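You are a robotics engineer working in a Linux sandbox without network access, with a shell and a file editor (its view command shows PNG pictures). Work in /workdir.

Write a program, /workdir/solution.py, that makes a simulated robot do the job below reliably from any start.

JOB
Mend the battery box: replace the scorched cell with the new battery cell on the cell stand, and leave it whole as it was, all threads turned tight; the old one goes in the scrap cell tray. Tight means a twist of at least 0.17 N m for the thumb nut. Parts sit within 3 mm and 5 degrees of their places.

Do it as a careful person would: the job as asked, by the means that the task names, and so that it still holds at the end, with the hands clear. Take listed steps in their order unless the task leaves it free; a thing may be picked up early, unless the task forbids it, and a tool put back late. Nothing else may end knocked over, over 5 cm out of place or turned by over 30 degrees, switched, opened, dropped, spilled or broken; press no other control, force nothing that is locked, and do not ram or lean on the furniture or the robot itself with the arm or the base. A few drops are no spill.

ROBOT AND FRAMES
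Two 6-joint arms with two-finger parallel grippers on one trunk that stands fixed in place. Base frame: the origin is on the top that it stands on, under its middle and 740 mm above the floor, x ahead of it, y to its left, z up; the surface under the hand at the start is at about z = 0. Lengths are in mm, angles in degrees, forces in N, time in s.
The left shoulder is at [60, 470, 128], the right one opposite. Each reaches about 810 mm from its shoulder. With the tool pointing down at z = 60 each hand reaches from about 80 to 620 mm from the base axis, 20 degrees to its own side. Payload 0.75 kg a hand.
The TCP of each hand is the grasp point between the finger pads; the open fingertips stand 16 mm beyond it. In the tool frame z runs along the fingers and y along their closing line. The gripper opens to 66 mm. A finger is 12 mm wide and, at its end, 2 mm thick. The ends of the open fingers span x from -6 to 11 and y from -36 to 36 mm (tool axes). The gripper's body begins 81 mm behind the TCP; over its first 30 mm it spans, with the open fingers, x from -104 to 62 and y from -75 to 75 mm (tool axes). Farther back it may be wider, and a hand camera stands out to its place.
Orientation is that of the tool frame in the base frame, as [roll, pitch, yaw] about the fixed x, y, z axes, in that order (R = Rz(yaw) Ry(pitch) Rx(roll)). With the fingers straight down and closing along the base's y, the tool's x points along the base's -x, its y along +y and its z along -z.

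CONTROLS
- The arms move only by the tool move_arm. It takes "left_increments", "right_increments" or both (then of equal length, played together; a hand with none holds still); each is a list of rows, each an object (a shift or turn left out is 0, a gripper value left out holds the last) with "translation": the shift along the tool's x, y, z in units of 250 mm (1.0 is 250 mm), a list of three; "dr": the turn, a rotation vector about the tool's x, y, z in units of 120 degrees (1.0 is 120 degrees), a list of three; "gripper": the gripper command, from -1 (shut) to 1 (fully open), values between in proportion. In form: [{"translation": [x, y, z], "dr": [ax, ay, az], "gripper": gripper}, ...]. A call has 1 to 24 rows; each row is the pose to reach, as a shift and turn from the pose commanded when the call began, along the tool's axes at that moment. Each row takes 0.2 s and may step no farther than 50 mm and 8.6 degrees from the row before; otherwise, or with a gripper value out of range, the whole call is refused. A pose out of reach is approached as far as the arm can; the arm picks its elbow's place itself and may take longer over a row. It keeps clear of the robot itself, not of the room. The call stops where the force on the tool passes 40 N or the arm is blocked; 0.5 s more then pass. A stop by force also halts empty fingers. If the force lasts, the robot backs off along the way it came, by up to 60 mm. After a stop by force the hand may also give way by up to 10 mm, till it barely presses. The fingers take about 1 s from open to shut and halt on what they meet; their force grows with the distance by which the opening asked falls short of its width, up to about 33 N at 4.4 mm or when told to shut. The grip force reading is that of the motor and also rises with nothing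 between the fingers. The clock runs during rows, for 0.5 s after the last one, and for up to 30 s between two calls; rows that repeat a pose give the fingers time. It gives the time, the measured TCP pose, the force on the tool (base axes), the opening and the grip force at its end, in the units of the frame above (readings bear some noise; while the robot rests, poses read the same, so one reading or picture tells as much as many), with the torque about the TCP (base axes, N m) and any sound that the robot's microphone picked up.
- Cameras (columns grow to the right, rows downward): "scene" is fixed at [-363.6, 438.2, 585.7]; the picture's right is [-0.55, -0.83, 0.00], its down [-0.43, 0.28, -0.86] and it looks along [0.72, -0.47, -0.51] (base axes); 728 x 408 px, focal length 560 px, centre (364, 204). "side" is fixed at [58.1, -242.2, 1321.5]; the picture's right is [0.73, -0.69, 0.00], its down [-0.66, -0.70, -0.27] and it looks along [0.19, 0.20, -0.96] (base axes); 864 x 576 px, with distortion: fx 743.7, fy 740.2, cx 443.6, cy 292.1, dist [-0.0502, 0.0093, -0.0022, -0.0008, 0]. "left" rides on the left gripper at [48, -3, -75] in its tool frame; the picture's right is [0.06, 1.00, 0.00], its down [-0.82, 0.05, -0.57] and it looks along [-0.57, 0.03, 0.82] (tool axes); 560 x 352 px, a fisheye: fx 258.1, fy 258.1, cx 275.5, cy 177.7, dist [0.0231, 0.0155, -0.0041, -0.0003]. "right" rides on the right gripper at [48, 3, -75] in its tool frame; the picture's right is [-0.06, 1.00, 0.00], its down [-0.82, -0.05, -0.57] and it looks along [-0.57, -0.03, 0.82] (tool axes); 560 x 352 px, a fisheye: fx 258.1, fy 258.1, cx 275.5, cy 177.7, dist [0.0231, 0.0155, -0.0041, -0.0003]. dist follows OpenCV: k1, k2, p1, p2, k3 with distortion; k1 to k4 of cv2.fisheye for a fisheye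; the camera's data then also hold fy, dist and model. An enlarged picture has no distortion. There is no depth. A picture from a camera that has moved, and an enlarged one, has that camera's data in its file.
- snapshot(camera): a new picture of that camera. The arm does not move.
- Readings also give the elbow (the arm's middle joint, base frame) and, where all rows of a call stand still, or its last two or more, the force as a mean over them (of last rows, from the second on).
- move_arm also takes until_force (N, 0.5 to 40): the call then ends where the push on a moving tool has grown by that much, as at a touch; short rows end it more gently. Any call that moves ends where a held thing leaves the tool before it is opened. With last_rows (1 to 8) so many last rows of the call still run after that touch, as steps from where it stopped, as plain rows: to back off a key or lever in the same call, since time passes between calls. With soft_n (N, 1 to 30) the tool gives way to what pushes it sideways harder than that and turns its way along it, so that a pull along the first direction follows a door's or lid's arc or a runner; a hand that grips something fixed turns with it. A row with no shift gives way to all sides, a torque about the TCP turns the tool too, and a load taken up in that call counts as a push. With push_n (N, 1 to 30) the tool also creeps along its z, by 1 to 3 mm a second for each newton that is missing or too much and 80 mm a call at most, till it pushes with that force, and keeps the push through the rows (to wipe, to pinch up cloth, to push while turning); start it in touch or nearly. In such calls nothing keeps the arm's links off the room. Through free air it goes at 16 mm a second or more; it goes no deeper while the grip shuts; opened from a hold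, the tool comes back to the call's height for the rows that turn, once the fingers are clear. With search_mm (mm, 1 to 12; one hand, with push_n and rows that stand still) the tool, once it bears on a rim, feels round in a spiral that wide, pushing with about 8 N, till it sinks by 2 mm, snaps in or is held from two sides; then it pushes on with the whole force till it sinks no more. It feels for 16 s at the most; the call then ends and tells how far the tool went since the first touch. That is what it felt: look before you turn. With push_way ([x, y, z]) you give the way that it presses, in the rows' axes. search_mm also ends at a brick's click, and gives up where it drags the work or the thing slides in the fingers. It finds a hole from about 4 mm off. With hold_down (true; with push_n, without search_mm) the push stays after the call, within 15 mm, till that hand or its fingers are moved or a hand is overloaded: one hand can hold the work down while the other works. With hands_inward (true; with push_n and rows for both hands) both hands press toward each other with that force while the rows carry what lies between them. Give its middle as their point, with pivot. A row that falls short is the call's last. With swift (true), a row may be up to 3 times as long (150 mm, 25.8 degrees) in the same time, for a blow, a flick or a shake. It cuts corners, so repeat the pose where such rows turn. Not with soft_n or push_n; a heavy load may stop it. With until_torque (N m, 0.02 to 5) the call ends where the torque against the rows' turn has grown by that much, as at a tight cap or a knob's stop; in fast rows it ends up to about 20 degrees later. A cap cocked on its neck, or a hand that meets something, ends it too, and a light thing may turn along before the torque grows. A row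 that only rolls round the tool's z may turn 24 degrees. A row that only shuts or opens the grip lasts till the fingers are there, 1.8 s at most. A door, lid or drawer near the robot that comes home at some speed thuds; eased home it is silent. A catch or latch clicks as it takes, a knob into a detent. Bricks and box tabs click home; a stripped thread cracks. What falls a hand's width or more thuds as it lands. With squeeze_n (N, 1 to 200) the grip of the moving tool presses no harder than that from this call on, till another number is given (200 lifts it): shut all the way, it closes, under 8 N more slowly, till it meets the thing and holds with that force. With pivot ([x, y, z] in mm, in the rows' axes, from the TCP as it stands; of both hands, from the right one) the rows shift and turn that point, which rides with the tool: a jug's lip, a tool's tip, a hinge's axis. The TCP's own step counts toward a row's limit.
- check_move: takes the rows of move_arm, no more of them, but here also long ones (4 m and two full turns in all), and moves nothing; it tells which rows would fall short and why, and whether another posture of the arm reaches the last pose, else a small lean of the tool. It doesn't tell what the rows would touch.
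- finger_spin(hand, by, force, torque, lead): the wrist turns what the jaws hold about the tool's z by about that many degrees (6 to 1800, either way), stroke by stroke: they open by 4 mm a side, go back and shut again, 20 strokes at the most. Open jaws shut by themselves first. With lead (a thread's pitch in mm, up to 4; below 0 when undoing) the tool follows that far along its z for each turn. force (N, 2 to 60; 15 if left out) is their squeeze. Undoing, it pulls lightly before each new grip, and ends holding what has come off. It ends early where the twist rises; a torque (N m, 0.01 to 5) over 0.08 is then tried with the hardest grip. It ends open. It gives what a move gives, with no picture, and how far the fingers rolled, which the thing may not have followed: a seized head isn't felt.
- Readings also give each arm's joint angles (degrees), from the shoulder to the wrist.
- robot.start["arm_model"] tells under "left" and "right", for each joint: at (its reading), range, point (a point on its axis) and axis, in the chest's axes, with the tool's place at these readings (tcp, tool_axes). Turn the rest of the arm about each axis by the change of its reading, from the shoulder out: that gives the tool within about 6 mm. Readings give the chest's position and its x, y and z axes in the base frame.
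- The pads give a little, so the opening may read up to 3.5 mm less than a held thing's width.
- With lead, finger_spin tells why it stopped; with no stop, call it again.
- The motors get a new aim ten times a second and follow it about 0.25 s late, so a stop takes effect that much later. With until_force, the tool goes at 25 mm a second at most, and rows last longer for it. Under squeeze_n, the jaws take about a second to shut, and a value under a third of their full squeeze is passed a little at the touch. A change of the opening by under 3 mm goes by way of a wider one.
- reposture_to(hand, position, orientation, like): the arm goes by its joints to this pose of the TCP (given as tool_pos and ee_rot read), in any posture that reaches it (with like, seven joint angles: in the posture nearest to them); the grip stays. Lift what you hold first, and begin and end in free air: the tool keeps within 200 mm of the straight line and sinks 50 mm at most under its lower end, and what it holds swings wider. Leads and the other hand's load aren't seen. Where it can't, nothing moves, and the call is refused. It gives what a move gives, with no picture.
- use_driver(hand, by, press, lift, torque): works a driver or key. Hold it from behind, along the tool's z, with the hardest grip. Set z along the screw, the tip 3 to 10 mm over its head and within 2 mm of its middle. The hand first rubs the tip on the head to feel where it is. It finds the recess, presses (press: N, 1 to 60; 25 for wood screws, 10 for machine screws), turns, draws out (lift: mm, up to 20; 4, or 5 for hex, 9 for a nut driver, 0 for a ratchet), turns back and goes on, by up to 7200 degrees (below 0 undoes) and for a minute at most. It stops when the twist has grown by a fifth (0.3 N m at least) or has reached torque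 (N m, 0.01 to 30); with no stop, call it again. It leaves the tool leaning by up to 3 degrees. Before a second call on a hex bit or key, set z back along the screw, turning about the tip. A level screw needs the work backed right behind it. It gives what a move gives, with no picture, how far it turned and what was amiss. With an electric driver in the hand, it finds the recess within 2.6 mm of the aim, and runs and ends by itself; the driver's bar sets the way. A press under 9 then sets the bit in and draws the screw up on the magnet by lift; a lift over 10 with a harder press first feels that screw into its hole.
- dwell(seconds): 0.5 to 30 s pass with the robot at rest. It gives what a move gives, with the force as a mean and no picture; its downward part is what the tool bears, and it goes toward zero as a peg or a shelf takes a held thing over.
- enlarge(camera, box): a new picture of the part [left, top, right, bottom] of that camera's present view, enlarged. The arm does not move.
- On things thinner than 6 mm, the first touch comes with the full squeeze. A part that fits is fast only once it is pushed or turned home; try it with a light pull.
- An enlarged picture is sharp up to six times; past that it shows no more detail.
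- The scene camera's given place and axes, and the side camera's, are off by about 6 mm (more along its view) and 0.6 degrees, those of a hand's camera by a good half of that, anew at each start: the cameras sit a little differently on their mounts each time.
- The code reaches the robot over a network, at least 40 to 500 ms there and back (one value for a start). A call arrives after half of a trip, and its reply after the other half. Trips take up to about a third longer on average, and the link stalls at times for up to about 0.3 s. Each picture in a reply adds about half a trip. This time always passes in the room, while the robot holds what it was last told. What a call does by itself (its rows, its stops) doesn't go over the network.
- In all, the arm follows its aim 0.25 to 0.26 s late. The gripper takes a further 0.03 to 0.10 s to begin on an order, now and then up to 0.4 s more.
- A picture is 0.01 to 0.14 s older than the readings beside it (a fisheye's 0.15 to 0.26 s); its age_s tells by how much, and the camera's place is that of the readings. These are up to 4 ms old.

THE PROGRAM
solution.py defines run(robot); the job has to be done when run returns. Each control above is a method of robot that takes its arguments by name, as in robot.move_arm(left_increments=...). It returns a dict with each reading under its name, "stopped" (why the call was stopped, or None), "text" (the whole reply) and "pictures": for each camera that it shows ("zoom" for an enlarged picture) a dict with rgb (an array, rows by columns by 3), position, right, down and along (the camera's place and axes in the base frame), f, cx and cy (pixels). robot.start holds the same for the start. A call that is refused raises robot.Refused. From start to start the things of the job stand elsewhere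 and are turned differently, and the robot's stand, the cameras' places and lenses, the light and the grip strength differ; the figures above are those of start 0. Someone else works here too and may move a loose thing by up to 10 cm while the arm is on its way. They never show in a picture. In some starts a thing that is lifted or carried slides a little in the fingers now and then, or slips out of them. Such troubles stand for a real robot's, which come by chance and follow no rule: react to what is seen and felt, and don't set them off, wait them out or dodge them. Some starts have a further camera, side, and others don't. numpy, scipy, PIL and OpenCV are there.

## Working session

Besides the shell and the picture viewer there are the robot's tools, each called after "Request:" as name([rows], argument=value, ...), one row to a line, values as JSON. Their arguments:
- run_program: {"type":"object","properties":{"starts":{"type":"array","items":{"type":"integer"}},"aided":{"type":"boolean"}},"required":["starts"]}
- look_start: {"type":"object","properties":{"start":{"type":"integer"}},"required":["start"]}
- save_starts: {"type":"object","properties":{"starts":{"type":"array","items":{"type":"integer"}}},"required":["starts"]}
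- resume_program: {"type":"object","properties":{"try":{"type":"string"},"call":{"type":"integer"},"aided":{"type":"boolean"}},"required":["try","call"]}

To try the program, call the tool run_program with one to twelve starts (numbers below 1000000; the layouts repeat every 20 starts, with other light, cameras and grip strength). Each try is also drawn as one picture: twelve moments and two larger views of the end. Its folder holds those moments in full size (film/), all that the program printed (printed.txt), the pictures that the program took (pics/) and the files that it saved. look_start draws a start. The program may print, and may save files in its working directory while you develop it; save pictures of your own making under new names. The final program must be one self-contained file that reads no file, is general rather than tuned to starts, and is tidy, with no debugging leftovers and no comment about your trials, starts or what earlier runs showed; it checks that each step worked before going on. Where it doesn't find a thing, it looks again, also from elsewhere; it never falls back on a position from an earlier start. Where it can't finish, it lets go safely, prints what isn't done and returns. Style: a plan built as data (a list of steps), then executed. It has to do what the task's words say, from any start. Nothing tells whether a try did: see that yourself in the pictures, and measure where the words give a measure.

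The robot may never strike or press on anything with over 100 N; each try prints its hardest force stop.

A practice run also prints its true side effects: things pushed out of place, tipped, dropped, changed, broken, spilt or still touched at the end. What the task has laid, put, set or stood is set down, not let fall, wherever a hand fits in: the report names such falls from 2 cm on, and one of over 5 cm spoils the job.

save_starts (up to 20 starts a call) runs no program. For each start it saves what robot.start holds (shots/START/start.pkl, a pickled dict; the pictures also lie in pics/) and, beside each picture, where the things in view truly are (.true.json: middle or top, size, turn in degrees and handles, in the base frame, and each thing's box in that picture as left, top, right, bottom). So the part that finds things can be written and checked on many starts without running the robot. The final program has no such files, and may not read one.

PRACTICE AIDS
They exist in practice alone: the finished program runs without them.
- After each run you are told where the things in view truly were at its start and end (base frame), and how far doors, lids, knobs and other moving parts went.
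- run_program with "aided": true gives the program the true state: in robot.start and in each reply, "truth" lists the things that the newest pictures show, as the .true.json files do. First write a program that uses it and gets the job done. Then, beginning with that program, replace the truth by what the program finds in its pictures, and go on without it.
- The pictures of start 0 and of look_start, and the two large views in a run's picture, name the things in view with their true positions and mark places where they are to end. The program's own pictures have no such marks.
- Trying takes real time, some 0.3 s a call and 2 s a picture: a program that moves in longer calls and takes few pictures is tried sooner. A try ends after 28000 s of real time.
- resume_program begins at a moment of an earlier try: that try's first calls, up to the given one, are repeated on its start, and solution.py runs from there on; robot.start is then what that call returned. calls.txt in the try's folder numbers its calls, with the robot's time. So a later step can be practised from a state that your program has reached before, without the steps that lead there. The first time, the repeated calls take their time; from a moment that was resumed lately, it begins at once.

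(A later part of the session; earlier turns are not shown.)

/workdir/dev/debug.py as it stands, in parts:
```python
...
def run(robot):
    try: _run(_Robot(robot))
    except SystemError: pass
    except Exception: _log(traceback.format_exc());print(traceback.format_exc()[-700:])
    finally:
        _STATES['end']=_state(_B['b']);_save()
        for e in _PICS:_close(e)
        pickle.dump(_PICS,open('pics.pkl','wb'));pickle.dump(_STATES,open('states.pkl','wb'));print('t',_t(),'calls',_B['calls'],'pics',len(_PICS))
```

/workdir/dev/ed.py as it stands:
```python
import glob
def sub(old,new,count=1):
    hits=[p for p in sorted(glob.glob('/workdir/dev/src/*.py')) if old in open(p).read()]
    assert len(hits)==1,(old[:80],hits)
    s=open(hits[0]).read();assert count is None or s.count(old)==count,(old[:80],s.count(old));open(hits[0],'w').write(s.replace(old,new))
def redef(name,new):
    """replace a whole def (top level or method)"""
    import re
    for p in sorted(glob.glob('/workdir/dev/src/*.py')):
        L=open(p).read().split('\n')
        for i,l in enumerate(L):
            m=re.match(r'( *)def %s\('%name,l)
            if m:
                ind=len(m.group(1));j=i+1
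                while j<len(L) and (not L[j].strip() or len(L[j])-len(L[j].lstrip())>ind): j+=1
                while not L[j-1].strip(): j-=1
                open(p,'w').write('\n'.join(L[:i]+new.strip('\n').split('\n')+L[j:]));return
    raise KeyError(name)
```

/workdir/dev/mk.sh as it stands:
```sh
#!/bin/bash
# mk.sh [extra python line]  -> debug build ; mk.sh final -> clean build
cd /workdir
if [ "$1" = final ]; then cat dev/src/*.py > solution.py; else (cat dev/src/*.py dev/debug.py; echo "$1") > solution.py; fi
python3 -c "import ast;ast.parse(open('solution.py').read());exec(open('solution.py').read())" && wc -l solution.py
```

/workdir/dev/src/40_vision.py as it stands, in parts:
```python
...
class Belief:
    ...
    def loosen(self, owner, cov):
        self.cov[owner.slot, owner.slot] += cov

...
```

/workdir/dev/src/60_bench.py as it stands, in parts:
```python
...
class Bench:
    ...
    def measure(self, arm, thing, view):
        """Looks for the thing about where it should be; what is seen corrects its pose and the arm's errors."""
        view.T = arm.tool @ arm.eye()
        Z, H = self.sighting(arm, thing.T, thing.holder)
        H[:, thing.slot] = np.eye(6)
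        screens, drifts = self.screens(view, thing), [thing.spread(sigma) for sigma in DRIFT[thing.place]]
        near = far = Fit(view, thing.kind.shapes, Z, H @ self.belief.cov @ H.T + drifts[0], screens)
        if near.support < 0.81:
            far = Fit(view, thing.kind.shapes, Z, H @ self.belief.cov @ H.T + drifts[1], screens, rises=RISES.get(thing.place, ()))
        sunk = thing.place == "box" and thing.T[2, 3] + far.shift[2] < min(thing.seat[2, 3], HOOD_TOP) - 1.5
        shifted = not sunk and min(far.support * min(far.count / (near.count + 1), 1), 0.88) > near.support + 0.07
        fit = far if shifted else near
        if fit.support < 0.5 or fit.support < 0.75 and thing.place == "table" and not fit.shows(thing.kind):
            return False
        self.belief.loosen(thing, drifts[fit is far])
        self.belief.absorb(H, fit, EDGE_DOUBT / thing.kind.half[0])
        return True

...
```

Request:
run_program(starts=[14,7,12,8,102,105,106,110,111,113,115,117], aided=true)

```text
start 14: the program ran to its end; ended at 169 s after 121 calls; force stops 0; side effects: none; picture: runs/021_start14/film.png
truly, at the start (base frame, mm): battery cell middle [289.0, -27.0, 33.0], turned -6.0 degrees; battery hood middle [160.0, -40.0, 63.0], turned -90.0 degrees; thumb nut middle [160.0, 26.0, 109.0], turned -90.0 degrees; thumb nut middle [160.0, -106.0, 109.0], turned -90.0 degrees; scrap cell tray top [140.0, 290.0, 3.0], turned -90.0 degrees; battery box leaflet middle [449.0, -86.0, 133.0], turned -90.0 degrees; cell carrier middle [160.0, -40.0, 60.0], turned -90.0 degrees; scrap cell tray middle [140.0, 290.0, 15.0], turned -90.0 degrees; cell stand middle [100.0, -280.0, 9.0], turned -90.0 degrees
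truly, at the end (base frame, mm): battery cell middle [289.0, -27.0, 33.0], turned -6.0 degrees; battery hood middle [160.0, -40.0, 63.0], turned -90.0 degrees; thumb nut middle [160.0, 26.0, 109.0], turned -90.0 degrees; thumb nut middle [160.0, -106.0, 109.0], turned -90.0 degrees; scrap cell tray top [140.0, 290.0, 3.0], turned -90.0 degrees; cell carrier middle [160.0, -40.0, 60.0], turned -90.0 degrees; scrap cell tray middle [140.0, 290.0, 15.0], turned -90.0 degrees; battery box leaflet middle [449.0, -86.0, 133.0], turned -90.0 degrees; steel weight middle [-115.0, 160.0, 10.0], turned -92.0 degrees; cell stand middle [100.0, -280.0, 9.0], turned -90.0 degrees
__
    guesses = self.guesses(P, D) + [np.array([0, 0, z, 0, 0, 0]) for z in rises] if len(P) >= 12 else []
              ~~~~~~~~~~~~^^^^^^
  File "solution.py", line 443, in guesses
    root = np.linalg.cholesky(self.cov)
    r = gufunc(a, signature=signature)
    raise LinAlgError("Matrix is not positive definite")
numpy.linalg.LinAlgError: Matrix is not positive definite

t 169.1 calls 121 pics 41

start 7: the program ran to its end; ended at 197 s after 124 calls; force stops 0; side effects: none; picture: runs/021_start7/film.png
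truly, at the start (base frame, mm): battery cell middle [53.0, -131.0, 33.0], turned 78.0 degrees; battery hood middle [160.0, -90.0, 63.0], turned -90.0 degrees; thumb nut middle [160.0, -24.0, 109.0], turned -90.0 degrees; thumb nut middle [160.0, -156.0, 109.0], turned -90.0 degrees; scrap cell tray top [140.0, 240.0, 3.0], turned -90.0 degrees; battery box leaflet middle [360.0, -179.0, 133.0], turned -74.0 degrees; cell stand middle [100.0, -330.0, 9.0], turned -90.0 degrees; cell carrier middle [160.0, -90.0, 60.0], turned -90.0 degrees; scrap cell tray middle [140.0, 240.0, 15.0], turned -90.0 degrees; fan yoke middle [305.0, 845.0, 56.0], turned -90.0 degrees
truly, at the end (base frame, mm): battery cell middle [53.0, -131.0, 33.0], turned 78.0 degrees; battery hood middle [160.0, -90.0, 63.0], turned -90.0 degrees; thumb nut middle [160.0, -24.0, 109.0], turned -90.0 degrees; thumb nut middle [160.0, -156.0, 109.0], turned -90.0 degrees; scrap cell tray top [140.0, 240.0, 3.0], turned -90.0 degrees; cell carrier middle [160.0, -90.0, 60.0], turned -90.0 degrees; battery box leaflet middle [360.0, -179.0, 133.0], turned -74.0 degrees; scrap cell tray middle [140.0, 240.0, 15.0], turned -90.0 degrees; steel weight middle [-115.0, 110.0, 10.0], turned -92.0 degrees; cell stand middle [100.0, -330.0, 9.0], turned -90.0 degrees
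__
    guesses = self.guesses(P, D) + [np.array([0, 0, z, 0, 0, 0]) for z in rises] if len(P) >= 12 else []
              ~~~~~~~~~~~~^^^^^^
  File "solution.py", line 443, in guesses
    root = np.linalg.cholesky(self.cov)
    r = gufunc(a, signature=signature)
    raise LinAlgError("Matrix is not positive definite")
numpy.linalg.LinAlgError: Matrix is not positive definite

t 196.3 calls 124 pics 42

start 12: the program ran to its end; ended at 162 s after 126 calls; force stops 0; side effects: none; picture: runs/021_start12/film.png
truly, at the start (base frame, mm): battery cell middle [339.0, -268.0, 33.0], turned -19.0 degrees; battery hood middle [310.0, -90.0, 63.0], turned -90.0 degrees; thumb nut middle [310.0, -24.0, 109.0], turned -90.0 degrees; thumb nut middle [310.0, -156.0, 109.0], turned -90.0 degrees; scrap cell tray top [290.0, 240.0, 3.0], turned -90.0 degrees; cell carrier middle [310.0, -90.0, 60.0], turned -90.0 degrees; cell stand middle [250.0, -330.0, 9.0], turned -90.0 degrees; battery box leaflet middle [541.0, -213.0, 133.0], turned -72.0 degrees; scrap cell tray middle [290.0, 240.0, 15.0], turned -90.0 degrees; steel weight middle [35.0, 110.0, 10.0], turned -92.0 degrees
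truly, at the end (base frame, mm): battery cell middle [339.0, -268.0, 33.0], turned -19.0 degrees; battery hood middle [310.0, -90.0, 63.0], turned -90.0 degrees; thumb nut middle [310.0, -24.0, 109.0], turned -90.0 degrees; thumb nut middle [310.0, -156.0, 109.0], turned -90.0 degrees; scrap cell tray top [290.0, 240.0, 3.0], turned -90.0 degrees; cell carrier middle [310.0, -90.0, 60.0], turned -90.0 degrees; scrap cell tray middle [290.0, 240.0, 15.0], turned -90.0 degrees; battery box leaflet middle [541.0, -213.0, 133.0], turned -72.0 degrees; steel weight middle [35.0, 110.0, 10.0], turned -92.0 degrees; cell stand middle [250.0, -330.0, 9.0], turned -90.0 degrees
__
    guesses = self.guesses(P, D) + [np.array([0, 0, z, 0, 0, 0]) for z in rises] if len(P) >= 12 else []
              ~~~~~~~~~~~~^^^^^^
  File "solution.py", line 443, in guesses
    root = np.linalg.cholesky(self.cov)
    r = gufunc(a, signature=signature)
    raise LinAlgError("Matrix is not positive definite")
numpy.linalg.LinAlgError: Matrix is not positive definite

t 161.7 calls 126 pics 44

start 8: the program ran to its end; ended at 197 s after 128 calls; force stops 0; side effects: none; picture: runs/021_start8/film.png
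truly, at the start (base frame, mm): battery cell middle [233.0, -103.0, 33.0], turned 39.0 degrees; battery hood middle [110.0, -40.0, 63.0], turned -90.0 degrees; thumb nut middle [110.0, 26.0, 109.0], turned -90.0 degrees; thumb nut middle [110.0, -106.0, 109.0], turned -90.0 degrees; scrap cell tray top [90.0, 290.0, 3.0], turned -90.0 degrees; battery box leaflet middle [373.0, -171.0, 133.0], turned -92.0 degrees; cell carrier middle [110.0, -40.0, 60.0], turned -90.0 degrees; scrap cell tray middle [90.0, 290.0, 15.0], turned -90.0 degrees
truly, at the end (base frame, mm): battery cell middle [233.0, -103.0, 33.0], turned 39.0 degrees; battery hood middle [110.0, -40.0, 63.0], turned -90.0 degrees; thumb nut middle [110.0, 26.0, 109.0], turned -90.0 degrees; thumb nut middle [110.0, -106.0, 109.0], turned -90.0 degrees; scrap cell tray top [90.0, 290.0, 3.0], turned -90.0 degrees; cell carrier middle [110.0, -40.0, 60.0], turned -90.0 degrees; scrap cell tray middle [90.0, 290.0, 15.0], turned -90.0 degrees; battery box leaflet middle [373.0, -171.0, 133.0], turned -92.0 degrees; steel weight middle [-165.0, 160.0, 10.0], turned -92.0 degrees; cell stand middle [50.0, -280.0, 9.0], turned -90.0 degrees
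truly, parts that move: window handle turns from 0 (shut) to 90 (open) degrees: 0 at the start, 0 to 0 on the way, 0 at the end
__
    guesses = self.guesses(P, D) + [np.array([0, 0, z, 0, 0, 0]) for z in rises] if len(P) >= 12 else []
              ~~~~~~~~~~~~^^^^^^
  File "solution.py", line 443, in guesses
    root = np.linalg.cholesky(self.cov)
    r = gufunc(a, signature=signature)
    raise LinAlgError("Matrix is not positive definite")
numpy.linalg.LinAlgError: Matrix is not positive definite

t 196.1 calls 128 pics 44

start 102: the program ran to its end; ended at 209 s after 123 calls; force stops 0; side effects: none; picture: runs/021_start102/film.png
truly, at the start (base frame, mm): battery cell middle [178.0, -207.0, 33.0], turned -66.0 degrees; battery hood middle [310.0, 10.0, 63.0], turned -90.0 degrees; thumb nut middle [310.0, 76.0, 109.0], turned -90.0 degrees; thumb nut middle [310.0, -56.0, 109.0], turned -90.0 degrees; scrap cell tray top [290.0, 340.0, 3.0], turned -90.0 degrees; battery box leaflet middle [499.0, -124.0, 133.0], turned -84.0 degrees; cell carrier middle [310.0, 10.0, 60.0], turned -90.0 degrees; scrap cell tray middle [290.0, 340.0, 15.0], turned -90.0 degrees; cell stand middle [250.0, -230.0, 9.0], turned -90.0 degrees; steel weight middle [35.0, 210.0, 10.0], turned -92.0 degrees
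truly, at the end (base frame, mm): battery cell middle [178.0, -207.0, 33.0], turned -66.0 degrees; battery hood middle [310.0, 10.0, 63.0], turned -90.0 degrees; thumb nut middle [310.0, 76.0, 109.0], turned -90.0 degrees; thumb nut middle [310.0, -56.0, 109.0], turned -90.0 degrees; scrap cell tray top [290.0, 340.0, 3.0], turned -90.0 degrees; cell carrier middle [310.0, 10.0, 60.0], turned -90.0 degrees; battery box leaflet middle [499.0, -124.0, 133.0], turned -84.0 degrees; scrap cell tray middle [290.0, 340.0, 15.0], turned -90.0 degrees; steel weight middle [35.0, 210.0, 10.0], turned -92.0 degrees; cell stand middle [250.0, -230.0, 9.0], turned -90.0 degrees
__
    guesses = self.guesses(P, D) + [np.array([0, 0, z, 0, 0, 0]) for z in rises] if len(P) >= 12 else []
              ~~~~~~~~~~~~^^^^^^
  File "solution.py", line 443, in guesses
    root = np.linalg.cholesky(self.cov)
    r = gufunc(a, signature=signature)
    raise LinAlgError("Matrix is not positive definite")
numpy.linalg.LinAlgError: Matrix is not positive definite

t 208.2 calls 123 pics 43

start 105: the program ran to its end; ended at 178 s after 119 calls; force stops 0; side effects: none; picture: runs/021_start105/film.png
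truly, at the start (base frame, mm): battery cell middle [115.0, -69.0, 33.0], turned -176.0 degrees; battery hood middle [210.0, -90.0, 63.0], turned -90.0 degrees; thumb nut middle [210.0, -24.0, 109.0], turned -90.0 degrees; thumb nut middle [210.0, -156.0, 109.0], turned -90.0 degrees; scrap cell tray top [190.0, 240.0, 3.0], turned -90.0 degrees; cell carrier middle [210.0, -90.0, 60.0], turned -90.0 degrees; battery box leaflet middle [417.0, -230.0, 133.0], turned -110.0 degrees; scrap cell tray middle [190.0, 240.0, 15.0], turned -90.0 degrees; cell stand middle [150.0, -330.0, 9.0], turned -90.0 degrees; steel weight middle [-65.0, 110.0, 10.0], turned -92.0 degrees
truly, at the end (base frame, mm): battery cell middle [115.0, -69.0, 33.0], turned -176.0 degrees; battery hood middle [210.0, -90.0, 63.0], turned -90.0 degrees; thumb nut middle [210.0, -24.0, 109.0], turned -90.0 degrees; thumb nut middle [210.0, -156.0, 109.0], turned -90.0 degrees; scrap cell tray top [190.0, 240.0, 3.0], turned -90.0 degrees; cell carrier middle [210.0, -90.0, 60.0], turned -90.0 degrees; battery box leaflet middle [417.0, -230.0, 133.0], turned -110.0 degrees; scrap cell tray middle [190.0, 240.0, 15.0], turned -90.0 degrees; steel weight middle [-65.0, 110.0, 10.0], turned -92.0 degrees; cell stand middle [150.0, -330.0, 9.0], turned -90.0 degrees
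__
    guesses = self.guesses(P, D) + [np.array([0, 0, z, 0, 0, 0]) for z in rises] if len(P) >= 12 else []
              ~~~~~~~~~~~~^^^^^^
  File "solution.py", line 443, in guesses
    root = np.linalg.cholesky(self.cov)
    r = gufunc(a, signature=signature)
    raise LinAlgError("Matrix is not positive definite")
numpy.linalg.LinAlgError: Matrix is not positive definite

t 177.6 calls 119 pics 42

start 106: the program ran to its end; ended at 197 s after 122 calls; force stops 0; side effects: none; picture: runs/021_start106/film.png
truly, at the start (base frame, mm): battery cell middle [219.0, -232.0, 33.0], turned 147.0 degrees; battery hood middle [210.0, -90.0, 63.0], turned -90.0 degrees; thumb nut middle [210.0, -24.0, 109.0], turned -90.0 degrees; thumb nut middle [210.0, -156.0, 109.0], turned -90.0 degrees; scrap cell tray top [190.0, 240.0, 3.0], turned -90.0 degrees; battery box leaflet middle [502.0, 18.0, 133.0], turned -96.0 degrees; cell carrier middle [210.0, -90.0, 60.0], turned -90.0 degrees; cell stand middle [150.0, -330.0, 9.0], turned -90.0 degrees; scrap cell tray middle [190.0, 240.0, 15.0], turned -90.0 degrees; steel weight middle [-65.0, 110.0, 10.0], turned -92.0 degrees
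truly, at the end (base frame, mm): battery cell middle [219.0, -232.0, 33.0], turned 147.0 degrees; battery hood middle [210.0, -90.0, 63.0], turned -90.0 degrees; thumb nut middle [210.0, -24.0, 109.0], turned -90.0 degrees; thumb nut middle [210.0, -156.0, 109.0], turned -90.0 degrees; scrap cell tray top [190.0, 240.0, 3.0], turned -90.0 degrees; cell carrier middle [210.0, -90.0, 60.0], turned -90.0 degrees; scrap cell tray middle [190.0, 240.0, 15.0], turned -90.0 degrees; battery box leaflet middle [502.0, 18.0, 133.0], turned -96.0 degrees; steel weight middle [-65.0, 110.0, 10.0], turned -92.0 degrees; cell stand middle [150.0, -330.0, 9.0], turned -90.0 degrees
__
    guesses = self.guesses(P, D) + [np.array([0, 0, z, 0, 0, 0]) for z in rises] if len(P) >= 12 else []
              ~~~~~~~~~~~~^^^^^^
  File "solution.py", line 443, in guesses
    root = np.linalg.cholesky(self.cov)
    r = gufunc(a, signature=signature)
    raise LinAlgError("Matrix is not positive definite")
numpy.linalg.LinAlgError: Matrix is not positive definite

t 196.2 calls 122 pics 42

start 110: the program ran to its end; ended at 169 s after 119 calls; force stops 0; side effects: none; picture: runs/021_start110/film.png
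truly, at the start (base frame, mm): battery cell middle [155.0, -224.0, 33.0], turned 30.0 degrees; battery hood middle [210.0, -40.0, 63.0], turned -90.0 degrees; thumb nut middle [210.0, 26.0, 109.0], turned -90.0 degrees; thumb nut middle [210.0, -106.0, 109.0], turned -90.0 degrees; scrap cell tray top [190.0, 290.0, 3.0], turned -90.0 degrees; battery box leaflet middle [477.0, -81.0, 133.0], turned -92.0 degrees; cell carrier middle [210.0, -40.0, 60.0], turned -90.0 degrees; cell stand middle [150.0, -280.0, 9.0], turned -90.0 degrees; scrap cell tray middle [190.0, 290.0, 15.0], turned -90.0 degrees
truly, at the end (base frame, mm): battery cell middle [155.0, -224.0, 33.0], turned 30.0 degrees; battery hood middle [210.0, -40.0, 63.0], turned -90.0 degrees; thumb nut middle [210.0, 26.0, 109.0], turned -90.0 degrees; thumb nut middle [210.0, -106.0, 109.0], turned -90.0 degrees; scrap cell tray top [190.0, 290.0, 3.0], turned -90.0 degrees; cell carrier middle [210.0, -40.0, 60.0], turned -90.0 degrees; battery box leaflet middle [477.0, -81.0, 133.0], turned -92.0 degrees; scrap cell tray middle [190.0, 290.0, 15.0], turned -90.0 degrees; steel weight middle [-65.0, 160.0, 10.0], turned -92.0 degrees; cell stand middle [150.0, -280.0, 9.0], turned -90.0 degrees
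__
    guesses = self.guesses(P, D) + [np.array([0, 0, z, 0, 0, 0]) for z in rises] if len(P) >= 12 else []
              ~~~~~~~~~~~~^^^^^^
  File "solution.py", line 443, in guesses
    root = np.linalg.cholesky(self.cov)
    r = gufunc(a, signature=signature)
    raise LinAlgError("Matrix is not positive definite")
numpy.linalg.LinAlgError: Matrix is not positive definite

t 168.7 calls 119 pics 41

start 111: the program ran to its end; ended at 161 s after 121 calls; force stops 0; side effects: none; picture: runs/021_start111/film.png
truly, at the start (base frame, mm): battery cell middle [78.0, -137.0, 33.0], turned -86.0 degrees; battery hood middle [210.0, -90.0, 63.0], turned -90.0 degrees; thumb nut middle [210.0, -24.0, 109.0], turned -90.0 degrees; thumb nut middle [210.0, -156.0, 109.0], turned -90.0 degrees; scrap cell tray top [190.0, 240.0, 3.0], turned -90.0 degrees; battery box leaflet middle [395.0, -146.0, 133.0], turned -85.0 degrees; cell carrier middle [210.0, -90.0, 60.0], turned -90.0 degrees; cell stand middle [150.0, -330.0, 9.0], turned -90.0 degrees; scrap cell tray middle [190.0, 240.0, 15.0], turned -90.0 degrees; steel weight middle [-65.0, 110.0, 10.0], turned -92.0 degrees
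truly, at the end (base frame, mm): battery cell middle [78.0, -137.0, 33.0], turned -86.0 degrees; battery hood middle [210.0, -90.0, 63.0], turned -90.0 degrees; thumb nut middle [210.0, -24.0, 109.0], turned -90.0 degrees; thumb nut middle [210.0, -156.0, 109.0], turned -90.0 degrees; scrap cell tray top [190.0, 240.0, 3.0], turned -90.0 degrees; cell carrier middle [210.0, -90.0, 60.0], turned -90.0 degrees; battery box leaflet middle [395.0, -146.0, 133.0], turned -85.0 degrees; scrap cell tray middle [190.0, 240.0, 15.0], turned -90.0 degrees; steel weight middle [-65.0, 110.0, 10.0], turned -92.0 degrees; cell stand middle [150.0, -330.0, 9.0], turned -90.0 degrees
__
    guesses = self.guesses(P, D) + [np.array([0, 0, z, 0, 0, 0]) for z in rises] if len(P) >= 12 else []
              ~~~~~~~~~~~~^^^^^^
  File "solution.py", line 443, in guesses
    root = np.linalg.cholesky(self.cov)
    r = gufunc(a, signature=signature)
    raise LinAlgError("Matrix is not positive definite")
numpy.linalg.LinAlgError: Matrix is not positive definite

t 161.2 calls 121 pics 42

start 113: the program ran to its end; ended at 161 s after 121 calls; force stops 0; side effects: none; picture: runs/021_start113/film.png
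truly, at the start (base frame, mm): battery cell middle [88.0, -163.0, 33.0], turned 5.0 degrees; battery hood middle [210.0, -90.0, 63.0], turned -90.0 degrees; thumb nut middle [210.0, -24.0, 109.0], turned -90.0 degrees; thumb nut middle [210.0, -156.0, 109.0], turned -90.0 degrees; scrap cell tray top [190.0, 240.0, 3.0], turned -90.0 degrees; battery box leaflet middle [448.0, -5.0, 133.0], turned -103.0 degrees; cell carrier middle [210.0, -90.0, 60.0], turned -90.0 degrees; scrap cell tray middle [190.0, 240.0, 15.0], turned -90.0 degrees; cell stand middle [150.0, -330.0, 9.0], turned -90.0 degrees
truly, at the end (base frame, mm): battery cell middle [88.0, -163.0, 33.0], turned 5.0 degrees; battery hood middle [210.0, -90.0, 63.0], turned -90.0 degrees; thumb nut middle [210.0, -24.0, 109.0], turned -90.0 degrees; thumb nut middle [210.0, -156.0, 109.0], turned -90.0 degrees; scrap cell tray top [190.0, 240.0, 3.0], turned -90.0 degrees; cell carrier middle [210.0, -90.0, 60.0], turned -90.0 degrees; battery box leaflet middle [448.0, -5.0, 133.0], turned -103.0 degrees; scrap cell tray middle [190.0, 240.0, 15.0], turned -90.0 degrees; steel weight middle [-65.0, 110.0, 10.0], turned -92.0 degrees; cell stand middle [150.0, -330.0, 9.0], turned -90.0 degrees
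__
    guesses = self.guesses(P, D) + [np.array([0, 0, z, 0, 0, 0]) for z in rises] if len(P) >= 12 else []
              ~~~~~~~~~~~~^^^^^^
  File "solution.py", line 443, in guesses
    root = np.linalg.cholesky(self.cov)
    r = gufunc(a, signature=signature)
    raise LinAlgError("Matrix is not positive definite")
numpy.linalg.LinAlgError: Matrix is not positive definite

t 161.1 calls 121 pics 42

start 115: the program ran to its end; ended at 212 s after 131 calls; force stops 0; side effects: none; picture: runs/021_start115/film.png
truly, at the start (base frame, mm): battery cell middle [133.0, -38.0, 33.0], turned -88.0 degrees; battery hood middle [310.0, -40.0, 63.0], turned -90.0 degrees; thumb nut middle [310.0, 26.0, 109.0], turned -90.0 degrees; thumb nut middle [310.0, -106.0, 109.0], turned -90.0 degrees; scrap cell tray top [290.0, 290.0, 3.0], turned -90.0 degrees; cell carrier middle [310.0, -40.0, 60.0], turned -90.0 degrees; cell stand middle [250.0, -280.0, 9.0], turned -90.0 degrees; scrap cell tray middle [290.0, 290.0, 15.0], turned -90.0 degrees; battery box leaflet middle [548.0, -35.0, 133.0], turned -74.0 degrees; steel weight middle [35.0, 160.0, 10.0], turned -92.0 degrees
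truly, at the end (base frame, mm): battery cell middle [133.0, -38.0, 33.0], turned -88.0 degrees; battery hood middle [310.0, -40.0, 63.0], turned -90.0 degrees; thumb nut middle [310.0, 26.0, 109.0], turned -90.0 degrees; thumb nut middle [310.0, -106.0, 109.0], turned -90.0 degrees; scrap cell tray top [290.0, 290.0, 3.0], turned -90.0 degrees; cell carrier middle [310.0, -40.0, 60.0], turned -90.0 degrees; battery box leaflet middle [548.0, -35.0, 133.0], turned -74.0 degrees; scrap cell tray middle [290.0, 290.0, 15.0], turned -90.0 degrees; steel weight middle [35.0, 160.0, 10.0], turned -92.0 degrees; cell stand middle [250.0, -280.0, 9.0], turned -90.0 degrees
__
    guesses = self.guesses(P, D) + [np.array([0, 0, z, 0, 0, 0]) for z in rises] if len(P) >= 12 else []
              ~~~~~~~~~~~~^^^^^^
  File "solution.py", line 443, in guesses
    root = np.linalg.cholesky(self.cov)
    r = gufunc(a, signature=signature)
    raise LinAlgError("Matrix is not positive definite")
numpy.linalg.LinAlgError: Matrix is not positive definite

t 210.9 calls 131 pics 44

start 117: the program ran to its end; ended at 184 s after 123 calls; force stops 0; side effects: none; picture: runs/021_start117/film.png
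truly, at the start (base frame, mm): battery cell middle [55.0, -125.0, 33.0], turned -149.0 degrees; battery hood middle [210.0, -90.0, 63.0], turned -90.0 degrees; thumb nut middle [210.0, -24.0, 109.0], turned -90.0 degrees; thumb nut middle [210.0, -156.0, 109.0], turned -90.0 degrees; scrap cell tray top [190.0, 240.0, 3.0], turned -90.0 degrees; battery box leaflet middle [409.0, -169.0, 133.0], turned -103.0 degrees; cell stand middle [150.0, -330.0, 9.0], turned -90.0 degrees; cell carrier middle [210.0, -90.0, 60.0], turned -90.0 degrees; scrap cell tray middle [190.0, 240.0, 15.0], turned -90.0 degrees
truly, at the end (base frame, mm): battery cell middle [55.0, -125.0, 33.0], turned -149.0 degrees; battery hood middle [210.0, -90.0, 63.0], turned -90.0 degrees; thumb nut middle [210.0, -24.0, 109.0], turned -90.0 degrees; thumb nut middle [210.0, -156.0, 109.0], turned -90.0 degrees; scrap cell tray top [190.0, 240.0, 3.0], turned -90.0 degrees; cell carrier middle [210.0, -90.0, 60.0], turned -90.0 degrees; battery box leaflet middle [409.0, -169.0, 133.0], turned -103.0 degrees; scrap cell tray middle [190.0, 240.0, 15.0], turned -90.0 degrees; steel weight middle [-65.0, 110.0, 10.0], turned -92.0 degrees; cell stand middle [150.0, -330.0, 9.0], turned -90.0 degrees
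__
    guesses = self.guesses(P, D) + [np.array([0, 0, z, 0, 0, 0]) for z in rises] if len(P) >= 12 else []
              ~~~~~~~~~~~~^^^^^^
  File "solution.py", line 443, in guesses
    root = np.linalg.cholesky(self.cov)
    r = gufunc(a, signature=signature)
    raise LinAlgError("Matrix is not positive definite")
numpy.linalg.LinAlgError: Matrix is not positive definite

t 183.4 calls 123 pics 42
```

```bash
cd /workdir/dev && tail -32 ../runs/021_start14/log.txt | cut -c1-200; python3 - <<'EOF'
import pickle,numpy as np
S=pickle.load(open('/workdir/runs/021_start14/states.pkl','rb'))
for k,s in S.items(): print(k,np.linalg.eigvalsh(s['cov'])[:3])
EOF
```

```text
  File "solution.py", line 1641, in g
    try: return f(*a,**k)
                ~^^^^^^^^
  File "solution.py", line 1131, in straddle
    bench.expect(arm, thing)
    ~~~~~~~~~~~~^^^^^^^^^^^^
  File "solution.py", line 975, in expect
    if not self.look(arm, *[self.nest] * (thing.place == "box"), thing):
           ~~~~~~~~~^^^^^^^^^^^^^^^^^^^^^^^^^^^^^^^^^^^^^^^^^^^^^^^^^^^
  File "solution.py", line 971, in look
    return [self.measure(arm, thing, view) for thing in things][-1]
            ~~~~~~~~~~~~^^^^^^^^^^^^^^^^^^
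  File "solution.py", line 1622, in _measure
    _F.clear();_B['fit']=None;r=_me(s,arm,th,view,*a,**k);e=_PICS[view.n];e['tag']+=' '+th.name+('' if r else '!')
                                ~~~^^^^^^^^^^^^^^^^^^^^^^
  File "solution.py", line 955, in measure
    near = far = Fit(view, thing.kind.shapes, Z, H @ self.belief.cov @ H.T + drifts[0], screens)
                 ~~~^^^^^^^^^^^^^^^^^^^^^^^^^^^^^^^^^^^^^^^^^^^^^^^^^^^^^^^^^^^^^^^^^^^^^^^^^^^^
  File "solution.py", line 1615, in _fit_init
    _fi(s,view,*a,**k);_F.append(s);del _F[:-4]
    ~~~^^^^^^^^^^^^^^^
  File "solution.py", line 399, in __init__
    guesses = self.guesses(P, D) + [np.array([0, 0, z, 0, 0, 0]) for z in rises] if len(P) >= 12 else []
              ~~~~~~~~~~~~^^^^^^
  File "solution.py", line 443, in guesses
    root = np.linalg.cholesky(self.cov)
    r = gufunc(a, signature=signature)
    raise LinAlgError("Matrix is not positive definite")
numpy.linalg.LinAlgError: Matrix is not positive definite

raise the hands [0. 0. 0.]
find the battery box [0. 0. 0.]
look over the table [0. 0. 0.]
set the hands true by the box [0. 0. 0.]
find the new cell and the scrap tray [0. 0. 0.]
take off the left thumb nut [-379.69163775 -370.24415576 -364.10405472]
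end [-522.04796917 -380.12249071 -370.24381592]
```

```bash
cd /workdir/dev && cat > /tmp/e.py <<'EOF'
from ed import *
sub("self.belief.loosen(thing, drifts[fit is far])","self.belief.loosen(thing, drifts[int(shifted)])")
EOF
PYTHONPATH=. python3 /tmp/e.py; sed -i 's/print(traceback.format_exc()\[-700:\])/print(traceback.format_exc()[-120:])/' debug.py; ./mk.sh ""
```

```text
1672 solution.py
```

Request:
run_program(starts=[14,7,12,8,102,105,106,110,111,113,115,117], aided=true)

```text
start 14: the program ran to its end; ended at 1402 s after 956 calls; force stops 0; side effects: none; picture: runs/022_start14/film.png
truly, at the start (base frame, mm): battery cell middle [289.0, -27.0, 33.0], turned -6.0 degrees; battery hood middle [160.0, -40.0, 63.0], turned -90.0 degrees; thumb nut middle [160.0, 26.0, 109.0], turned -90.0 degrees; thumb nut middle [160.0, -106.0, 109.0], turned -90.0 degrees; scrap cell tray top [140.0, 290.0, 3.0], turned -90.0 degrees; battery box leaflet middle [449.0, -86.0, 133.0], turned -90.0 degrees; cell carrier middle [160.0, -40.0, 60.0], turned -90.0 degrees; scrap cell tray middle [140.0, 290.0, 15.0], turned -90.0 degrees; cell stand middle [100.0, -280.0, 9.0], turned -90.0 degrees
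truly, at the end (base frame, mm): battery cell middle [160.0, -63.0, 45.0], turned 34.0 degrees; battery hood middle [160.0, -40.0, 63.0], turned -91.0 degrees; thumb nut middle [161.0, 26.0, 109.0], turned -19.0 degrees; thumb nut middle [160.0, -106.0, 109.0], turned -18.0 degrees; scorched cell middle [142.0, 289.0, 37.0], turned 30.0 degrees; scrap cell tray top [140.0, 290.0, 3.0], turned -90.0 degrees; scrap cell tray middle [140.0, 290.0, 15.0], turned -90.0 degrees; cell stand middle [100.0, -280.0, 9.0], turned -90.0 degrees
Done: the cell is replaced, the box closed and both nuts are tight.
t 1402.2 calls 956 pics 154

start 7: the program ran to its end; ended at 1661 s after 965 calls; force stops 0; side effects: none; picture: runs/022_start7/film.png
truly, at the start (base frame, mm): battery cell middle [53.0, -131.0, 33.0], turned 78.0 degrees; battery hood middle [160.0, -90.0, 63.0], turned -90.0 degrees; thumb nut middle [160.0, -24.0, 109.0], turned -90.0 degrees; thumb nut middle [160.0, -156.0, 109.0], turned -90.0 degrees; scrap cell tray top [140.0, 240.0, 3.0], turned -90.0 degrees; battery box leaflet middle [360.0, -179.0, 133.0], turned -74.0 degrees; cell stand middle [100.0, -330.0, 9.0], turned -90.0 degrees; cell carrier middle [160.0, -90.0, 60.0], turned -90.0 degrees; scrap cell tray middle [140.0, 240.0, 15.0], turned -90.0 degrees; fan yoke middle [305.0, 845.0, 56.0], turned -90.0 degrees
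truly, at the end (base frame, mm): battery cell middle [160.0, -113.0, 45.0], turned 78.0 degrees; battery hood middle [160.0, -90.0, 63.0], turned -90.0 degrees; thumb nut middle [161.0, -24.0, 109.0], turned -137.0 degrees; thumb nut middle [159.0, -156.0, 109.0], turned -18.0 degrees; scorched cell middle [139.0, 238.0, 37.0], turned -60.0 degrees; scrap cell tray top [140.0, 240.0, 3.0], turned -90.0 degrees; battery box leaflet middle [360.0, -179.0, 133.0], turned -74.0 degrees; cell stand middle [100.0, -330.0, 9.0], turned -90.0 degrees; scrap cell tray middle [140.0, 240.0, 15.0], turned -90.0 degrees
Done: the cell is replaced, the box closed and both nuts are tight.
t 1660.7 calls 965 pics 153

start 12: the program ran to its end; ended at 1362 s after 976 calls; force stops 0; side effects: none; picture: runs/022_start12/film.png
truly, at the start (base frame, mm): battery cell middle [339.0, -268.0, 33.0], turned -19.0 degrees; battery hood middle [310.0, -90.0, 63.0], turned -90.0 degrees; thumb nut middle [310.0, -24.0, 109.0], turned -90.0 degrees; thumb nut middle [310.0, -156.0, 109.0], turned -90.0 degrees; scrap cell tray top [290.0, 240.0, 3.0], turned -90.0 degrees; cell carrier middle [310.0, -90.0, 60.0], turned -90.0 degrees; cell stand middle [250.0, -330.0, 9.0], turned -90.0 degrees; battery box leaflet middle [541.0, -213.0, 133.0], turned -72.0 degrees; scrap cell tray middle [290.0, 240.0, 15.0], turned -90.0 degrees; steel weight middle [35.0, 110.0, 10.0], turned -92.0 degrees
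truly, at the end (base frame, mm): battery cell middle [310.0, -113.0, 45.0], turned 21.0 degrees; battery hood middle [309.0, -90.0, 63.0], turned -90.0 degrees; thumb nut middle [311.0, -24.0, 109.0], turned -16.0 degrees; thumb nut middle [309.0, -156.0, 109.0], turned -15.0 degrees; scorched cell middle [290.0, 240.0, 37.0], turned -130.0 degrees; scrap cell tray top [290.0, 240.0, 3.0], turned -90.0 degrees; cell stand middle [250.0, -330.0, 9.0], turned -90.0 degrees; scrap cell tray middle [290.0, 240.0, 15.0], turned -90.0 degrees; battery box leaflet middle [541.0, -213.0, 133.0], turned -72.0 degrees
Done: the cell is replaced, the box closed and both nuts are tight.
t 1361.6 calls 976 pics 157

start 8: the program ran to its end; ended at 1587 s after 956 calls; force stops 0; side effects: none; picture: runs/022_start8/film.png
truly, at the start (base frame, mm): battery cell middle [233.0, -103.0, 33.0], turned 39.0 degrees; battery hood middle [110.0, -40.0, 63.0], turned -90.0 degrees; thumb nut middle [110.0, 26.0, 109.0], turned -90.0 degrees; thumb nut middle [110.0, -106.0, 109.0], turned -90.0 degrees; scrap cell tray top [90.0, 290.0, 3.0], turned -90.0 degrees; battery box leaflet middle [373.0, -171.0, 133.0], turned -92.0 degrees; cell carrier middle [110.0, -40.0, 60.0], turned -90.0 degrees; scrap cell tray middle [90.0, 290.0, 15.0], turned -90.0 degrees
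truly, at the end (base frame, mm): battery cell middle [109.0, -62.0, 45.0], turned -41.0 degrees; battery hood middle [111.0, -39.0, 63.0], turned -91.0 degrees; thumb nut middle [111.0, 26.0, 109.0], turned -19.0 degrees; thumb nut middle [109.0, -106.0, 109.0], turned -29.0 degrees; scorched cell middle [90.0, 290.0, 37.0], turned -90.0 degrees; scrap cell tray top [90.0, 290.0, 3.0], turned -90.0 degrees; battery box leaflet middle [373.0, -171.0, 133.0], turned -92.0 degrees; scrap cell tray middle [90.0, 290.0, 15.0], turned -90.0 degrees; cell stand middle [50.0, -280.0, 9.0], turned -90.0 degrees
truly, parts that move: window handle turns from 0 (shut) to 90 (open) degrees: 0 at the start, 0 to 0 on the way, 0 at the end
Done: the cell is replaced, the box closed and both nuts are tight.
t 1587.1 calls 956 pics 153

start 102: the program ran to its end; ended at 1428 s after 807 calls; force stops 5, the hardest at 51 N; side effects: none; picture: runs/022_start102/film.png
truly, at the start (base frame, mm): battery cell middle [178.0, -207.0, 33.0], turned -66.0 degrees; battery hood middle [310.0, 10.0, 63.0], turned -90.0 degrees; thumb nut middle [310.0, 76.0, 109.0], turned -90.0 degrees; thumb nut middle [310.0, -56.0, 109.0], turned -90.0 degrees; scrap cell tray top [290.0, 340.0, 3.0], turned -90.0 degrees; battery box leaflet middle [499.0, -124.0, 133.0], turned -84.0 degrees; cell carrier middle [310.0, 10.0, 60.0], turned -90.0 degrees; scrap cell tray middle [290.0, 340.0, 15.0], turned -90.0 degrees; cell stand middle [250.0, -230.0, 9.0], turned -90.0 degrees; steel weight middle [35.0, 210.0, 10.0], turned -92.0 degrees
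truly, at the end (base frame, mm): battery cell middle [310.0, 55.0, 45.0], turned -90.0 degrees; battery cell middle [310.0, 32.0, 45.0], turned -90.0 degrees; battery cell middle [310.0, 9.0, 45.0], turned -90.0 degrees; battery cell middle [310.0, -14.0, 45.0], turned -46.0 degrees; battery cell middle [311.0, -37.0, 45.0], turned -90.0 degrees; cell spacer middle [311.0, 9.0, 74.0], turned -90.0 degrees; contact bar middle [311.0, 10.0, 84.0], turned -90.0 degrees; protection board middle [428.0, 306.0, 5.0], turned -93.0 degrees; battery hood middle [160.0, 224.0, 39.0], turned -91.0 degrees; thumb nut middle [228.0, 162.0, 8.0], turned 13.0 degrees; thumb nut middle [204.0, -88.0, 8.0], turned 94.0 degrees; scorched cell middle [290.0, 340.0, 37.0], turned -110.0 degrees; scrap cell tray top [290.0, 340.0, 3.0], turned -90.0 degrees; scrap cell tray middle [290.0, 340.0, 15.0], turned -90.0 degrees; cell stand middle [250.0, -230.0, 9.0], turned -90.0 degrees
put back the contact bar: the bar has slipped out of the fingers
put back the board: the board is not seen where it should be
put back the board: stopped in row 7 (right hand): the force on the tool passed its limit at 51 N (the readings are from after the stop); the commanded pose is now the measured one
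put back the board: stopped in row 7 (right hand): the force on the tool passed its limit at 48 N (the readings are from after the stop); the commanded pose is now the measured one
put back the board: stopped in row 7 (right hand): the force on the tool passed its limit at 50 N (the readings are from after the stop); the commanded pose is now the measured one
put back the board: stopped in row 7 (right hand): the force on the tool passed its limit at 51 N (the readings are from after the stop); the commanded pose is now the measured one
put back the board: stopped in row 7 (right hand): the force on the tool passed its limit at 49 N (the readings are from after the stop); the commanded pose is now the measured one
Not done: put back the board; put back the hood; put on the right thumb nut; screw down the right thumb nut; put on the left thumb nut; screw down the left thumb nut; tighten the left thumb nut; tighten the right thumb nut
t 1428.0 calls 807 pics 145

start 105: the program ran to its end; ended at 1563 s after 980 calls; force stops 0; side effects: none; picture: runs/022_start105/film.png
truly, at the start (base frame, mm): battery cell middle [115.0, -69.0, 33.0], turned -176.0 degrees; battery hood middle [210.0, -90.0, 63.0], turned -90.0 degrees; thumb nut middle [210.0, -24.0, 109.0], turned -90.0 degrees; thumb nut middle [210.0, -156.0, 109.0], turned -90.0 degrees; scrap cell tray top [190.0, 240.0, 3.0], turned -90.0 degrees; cell carrier middle [210.0, -90.0, 60.0], turned -90.0 degrees; battery box leaflet middle [417.0, -230.0, 133.0], turned -110.0 degrees; scrap cell tray middle [190.0, 240.0, 15.0], turned -90.0 degrees; cell stand middle [150.0, -330.0, 9.0], turned -90.0 degrees; steel weight middle [-65.0, 110.0, 10.0], turned -92.0 degrees
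truly, at the end (base frame, mm): battery cell middle [210.0, -112.0, 45.0], turned -157.0 degrees; battery hood middle [210.0, -90.0, 63.0], turned -90.0 degrees; thumb nut middle [211.0, -24.0, 109.0], turned -16.0 degrees; thumb nut middle [210.0, -156.0, 109.0], turned -74.0 degrees; scorched cell middle [188.0, 239.0, 37.0], turned -70.0 degrees; scrap cell tray top [190.0, 240.0, 3.0], turned -90.0 degrees; battery box leaflet middle [417.0, -230.0, 133.0], turned -110.0 degrees; cell stand middle [150.0, -330.0, 9.0], turned -90.0 degrees; scrap cell tray middle [190.0, 240.0, 15.0], turned -90.0 degrees
put back the contact bar: the bar is not seen where it should be
Done: the cell is replaced, the box closed and both nuts are tight.
t 1563.0 calls 980 pics 157

start 106: the program ran to its end; ended at 1628 s after 968 calls; force stops 0; side effects: none; picture: runs/022_start106/film.png
truly, at the start (base frame, mm): battery cell middle [219.0, -232.0, 33.0], turned 147.0 degrees; battery hood middle [210.0, -90.0, 63.0], turned -90.0 degrees; thumb nut middle [210.0, -24.0, 109.0], turned -90.0 degrees; thumb nut middle [210.0, -156.0, 109.0], turned -90.0 degrees; scrap cell tray top [190.0, 240.0, 3.0], turned -90.0 degrees; battery box leaflet middle [502.0, 18.0, 133.0], turned -96.0 degrees; cell carrier middle [210.0, -90.0, 60.0], turned -90.0 degrees; cell stand middle [150.0, -330.0, 9.0], turned -90.0 degrees; scrap cell tray middle [190.0, 240.0, 15.0], turned -90.0 degrees; steel weight middle [-65.0, 110.0, 10.0], turned -92.0 degrees
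truly, at the end (base frame, mm): battery cell middle [210.0, -113.0, 45.0], turned -172.0 degrees; battery hood middle [210.0, -90.0, 63.0], turned -90.0 degrees; thumb nut middle [211.0, -24.0, 109.0], turned -24.0 degrees; thumb nut middle [210.0, -156.0, 109.0], turned -27.0 degrees; scorched cell middle [190.0, 239.0, 37.0], turned -130.0 degrees; scrap cell tray top [190.0, 240.0, 3.0], turned -90.0 degrees; cell stand middle [150.0, -330.0, 9.0], turned -90.0 degrees; scrap cell tray middle [190.0, 240.0, 15.0], turned -90.0 degrees
Done: the cell is replaced, the box closed and both nuts are tight.
t 1627.7 calls 968 pics 154

start 110: the program ran to its end; ended at 1466 s after 990 calls; force stops 0; side effects: none; picture: runs/022_start110/film.png
truly, at the start (base frame, mm): battery cell middle [155.0, -224.0, 33.0], turned 30.0 degrees; battery hood middle [210.0, -40.0, 63.0], turned -90.0 degrees; thumb nut middle [210.0, 26.0, 109.0], turned -90.0 degrees; thumb nut middle [210.0, -106.0, 109.0], turned -90.0 degrees; scrap cell tray top [190.0, 290.0, 3.0], turned -90.0 degrees; battery box leaflet middle [477.0, -81.0, 133.0], turned -92.0 degrees; cell carrier middle [210.0, -40.0, 60.0], turned -90.0 degrees; cell stand middle [150.0, -280.0, 9.0], turned -90.0 degrees; scrap cell tray middle [190.0, 290.0, 15.0], turned -90.0 degrees
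truly, at the end (base frame, mm): battery cell middle [210.0, -62.0, 45.0], turned 50.0 degrees; battery hood middle [210.0, -40.0, 63.0], turned -90.0 degrees; thumb nut middle [211.0, 26.0, 109.0], turned -20.0 degrees; thumb nut middle [210.0, -106.0, 109.0], turned -34.0 degrees; scorched cell middle [190.0, 289.0, 37.0], turned -144.0 degrees; scrap cell tray top [190.0, 290.0, 3.0], turned -90.0 degrees; scrap cell tray middle [190.0, 290.0, 15.0], turned -90.0 degrees; cell stand middle [150.0, -280.0, 9.0], turned -90.0 degrees
put back the hood: the hood is not seen where it should be
Done: the cell is replaced, the box closed and both nuts are tight.
t 1466.0 calls 990 pics 157

start 111: the program ran to its end; ended at 1422 s after 991 calls; force stops 0; side effects: none; picture: runs/022_start111/film.png
truly, at the start (base frame, mm): battery cell middle [78.0, -137.0, 33.0], turned -86.0 degrees; battery hood middle [210.0, -90.0, 63.0], turned -90.0 degrees; thumb nut middle [210.0, -24.0, 109.0], turned -90.0 degrees; thumb nut middle [210.0, -156.0, 109.0], turned -90.0 degrees; scrap cell tray top [190.0, 240.0, 3.0], turned -90.0 degrees; battery box leaflet middle [395.0, -146.0, 133.0], turned -85.0 degrees; cell carrier middle [210.0, -90.0, 60.0], turned -90.0 degrees; cell stand middle [150.0, -330.0, 9.0], turned -90.0 degrees; scrap cell tray middle [190.0, 240.0, 15.0], turned -90.0 degrees; steel weight middle [-65.0, 110.0, 10.0], turned -92.0 degrees
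truly, at the end (base frame, mm): battery cell middle [210.0, -113.0, 45.0], turned -87.0 degrees; battery hood middle [210.0, -89.0, 63.0], turned -90.0 degrees; thumb nut middle [211.0, -24.0, 109.0], turned 4.0 degrees; thumb nut middle [209.0, -156.0, 109.0], turned -14.0 degrees; scorched cell middle [189.0, 239.0, 37.0], turned 10.0 degrees; scrap cell tray top [190.0, 240.0, 3.0], turned -90.0 degrees; cell stand middle [150.0, -330.0, 9.0], turned -90.0 degrees; scrap cell tray middle [190.0, 240.0, 15.0], turned -90.0 degrees; battery box leaflet middle [395.0, -146.0, 133.0], turned -85.0 degrees
Done: the cell is replaced, the box closed and both nuts are tight.
t 1422.2 calls 991 pics 155

start 113: the program ran to its end; ended at 1385 s after 944 calls; force stops 0; side effects: none; picture: runs/022_start113/film.png
truly, at the start (base frame, mm): battery cell middle [88.0, -163.0, 33.0], turned 5.0 degrees; battery hood middle [210.0, -90.0, 63.0], turned -90.0 degrees; thumb nut middle [210.0, -24.0, 109.0], turned -90.0 degrees; thumb nut middle [210.0, -156.0, 109.0], turned -90.0 degrees; scrap cell tray top [190.0, 240.0, 3.0], turned -90.0 degrees; battery box leaflet middle [448.0, -5.0, 133.0], turned -103.0 degrees; cell carrier middle [210.0, -90.0, 60.0], turned -90.0 degrees; scrap cell tray middle [190.0, 240.0, 15.0], turned -90.0 degrees; cell stand middle [150.0, -330.0, 9.0], turned -90.0 degrees
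truly, at the end (base frame, mm): battery cell middle [210.0, -113.0, 45.0], turned 6.0 degrees; battery hood middle [210.0, -90.0, 63.0], turned -90.0 degrees; thumb nut middle [211.0, -24.0, 109.0], turned -17.0 degrees; thumb nut middle [209.0, -156.0, 109.0], turned -78.0 degrees; scorched cell middle [189.0, 239.0, 37.0], turned 50.0 degrees; scrap cell tray top [190.0, 240.0, 3.0], turned -90.0 degrees; cell stand middle [150.0, -330.0, 9.0], turned -90.0 degrees; scrap cell tray middle [190.0, 240.0, 15.0], turned -90.0 degrees
Done: the cell is replaced, the box closed and both nuts are tight.
t 1385.0 calls 944 pics 153

start 115: the program ran to its end; ended at 1665 s after 963 calls; force stops 0; side effects: none; picture: runs/022_start115/film.png
truly, at the start (base frame, mm): battery cell middle [133.0, -38.0, 33.0], turned -88.0 degrees; battery hood middle [310.0, -40.0, 63.0], turned -90.0 degrees; thumb nut middle [310.0, 26.0, 109.0], turned -90.0 degrees; thumb nut middle [310.0, -106.0, 109.0], turned -90.0 degrees; scrap cell tray top [290.0, 290.0, 3.0], turned -90.0 degrees; cell carrier middle [310.0, -40.0, 60.0], turned -90.0 degrees; cell stand middle [250.0, -280.0, 9.0], turned -90.0 degrees; scrap cell tray middle [290.0, 290.0, 15.0], turned -90.0 degrees; battery box leaflet middle [548.0, -35.0, 133.0], turned -74.0 degrees; steel weight middle [35.0, 160.0, 10.0], turned -92.0 degrees
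truly, at the end (base frame, mm): battery cell middle [309.0, -63.0, 45.0], turned -89.0 degrees; battery hood middle [311.0, -39.0, 63.0], turned -91.0 degrees; thumb nut middle [311.0, 26.0, 109.0], turned -17.0 degrees; thumb nut middle [309.0, -106.0, 109.0], turned -21.0 degrees; scorched cell middle [292.0, 290.0, 37.0], turned -109.0 degrees; scrap cell tray top [290.0, 290.0, 3.0], turned -90.0 degrees; scrap cell tray middle [290.0, 290.0, 15.0], turned -90.0 degrees; cell stand middle [250.0, -280.0, 9.0], turned -90.0 degrees
Done: the cell is replaced, the box closed and both nuts are tight.
t 1665.0 calls 963 pics 155

start 117: the program ran to its end; ended at 666 s after 378 calls; force stops 0; side effects: none; picture: runs/022_start117/film.png
truly, at the start (base frame, mm): battery cell middle [55.0, -125.0, 33.0], turned -149.0 degrees; battery hood middle [210.0, -90.0, 63.0], turned -90.0 degrees; thumb nut middle [210.0, -24.0, 109.0], turned -90.0 degrees; thumb nut middle [210.0, -156.0, 109.0], turned -90.0 degrees; scrap cell tray top [190.0, 240.0, 3.0], turned -90.0 degrees; battery box leaflet middle [409.0, -169.0, 133.0], turned -103.0 degrees; cell stand middle [150.0, -330.0, 9.0], turned -90.0 degrees; cell carrier middle [210.0, -90.0, 60.0], turned -90.0 degrees; scrap cell tray middle [190.0, 240.0, 15.0], turned -90.0 degrees
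truly, at the end (base frame, mm): battery cell middle [209.0, -45.0, 45.0], turned -90.0 degrees; battery cell middle [209.0, -68.0, 45.0], turned -90.0 degrees; battery cell middle [209.0, -91.0, 45.0], turned -90.0 degrees; battery cell middle [55.0, -125.0, 33.0], turned -149.0 degrees; battery cell middle [209.0, -137.0, 45.0], turned -90.0 degrees; cell spacer middle [210.0, -91.0, 74.0], turned -90.0 degrees; protection board middle [256.0, -558.0, 5.0], turned -90.0 degrees; battery hood middle [-33.0, -274.0, 39.0], turned -120.0 degrees; thumb nut middle [127.0, -234.0, 8.0], turned 9.0 degrees; thumb nut middle [66.0, -235.0, 8.0], turned 10.0 degrees; scorched cell middle [209.0, -114.0, 45.0], turned -90.0 degrees; scrap cell tray top [190.0, 240.0, 3.0], turned -90.0 degrees; cell stand middle [150.0, -330.0, 9.0], turned -90.0 degrees; scrap cell tray middle [190.0, 240.0, 15.0], turned -90.0 degrees; battery box leaflet middle [409.0, -169.0, 133.0], turned -103.0 degrees
take off the spacer: there is no room on the table for the spacer
take off the spacer: there is no room on the table for the spacer
take off the spacer: there is no room on the table for the spacer
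take off the spacer: there is no room on the table for the spacer
take off the spacer: there is no room on the table for the spacer
take off the spacer: there is no room on the table for the spacer
set down what is held: there is no room on the table for the spacer
set down what is held: there is no room on the table for the spacer
set down what is held: there is no room on the table for the spacer
set down what is held: there is no room on the table for the spacer
set down what is held: there is no room on the table for the spacer
set down what is held: there is no room on the table for the spacer
Not done: take off the spacer; tell which cell is scorched; put the scorched cell in the scrap tray; put in the new cell; put back the spacer; put back the contact bar; put back the board; put back the hood; put on the right thumb nut; screw down the right thumb nut; put on the left thumb nut; screw down the left thumb nut; tighten the left thumb nut; tighten the right thumb nut
t 665.8 calls 378 pics 70
```

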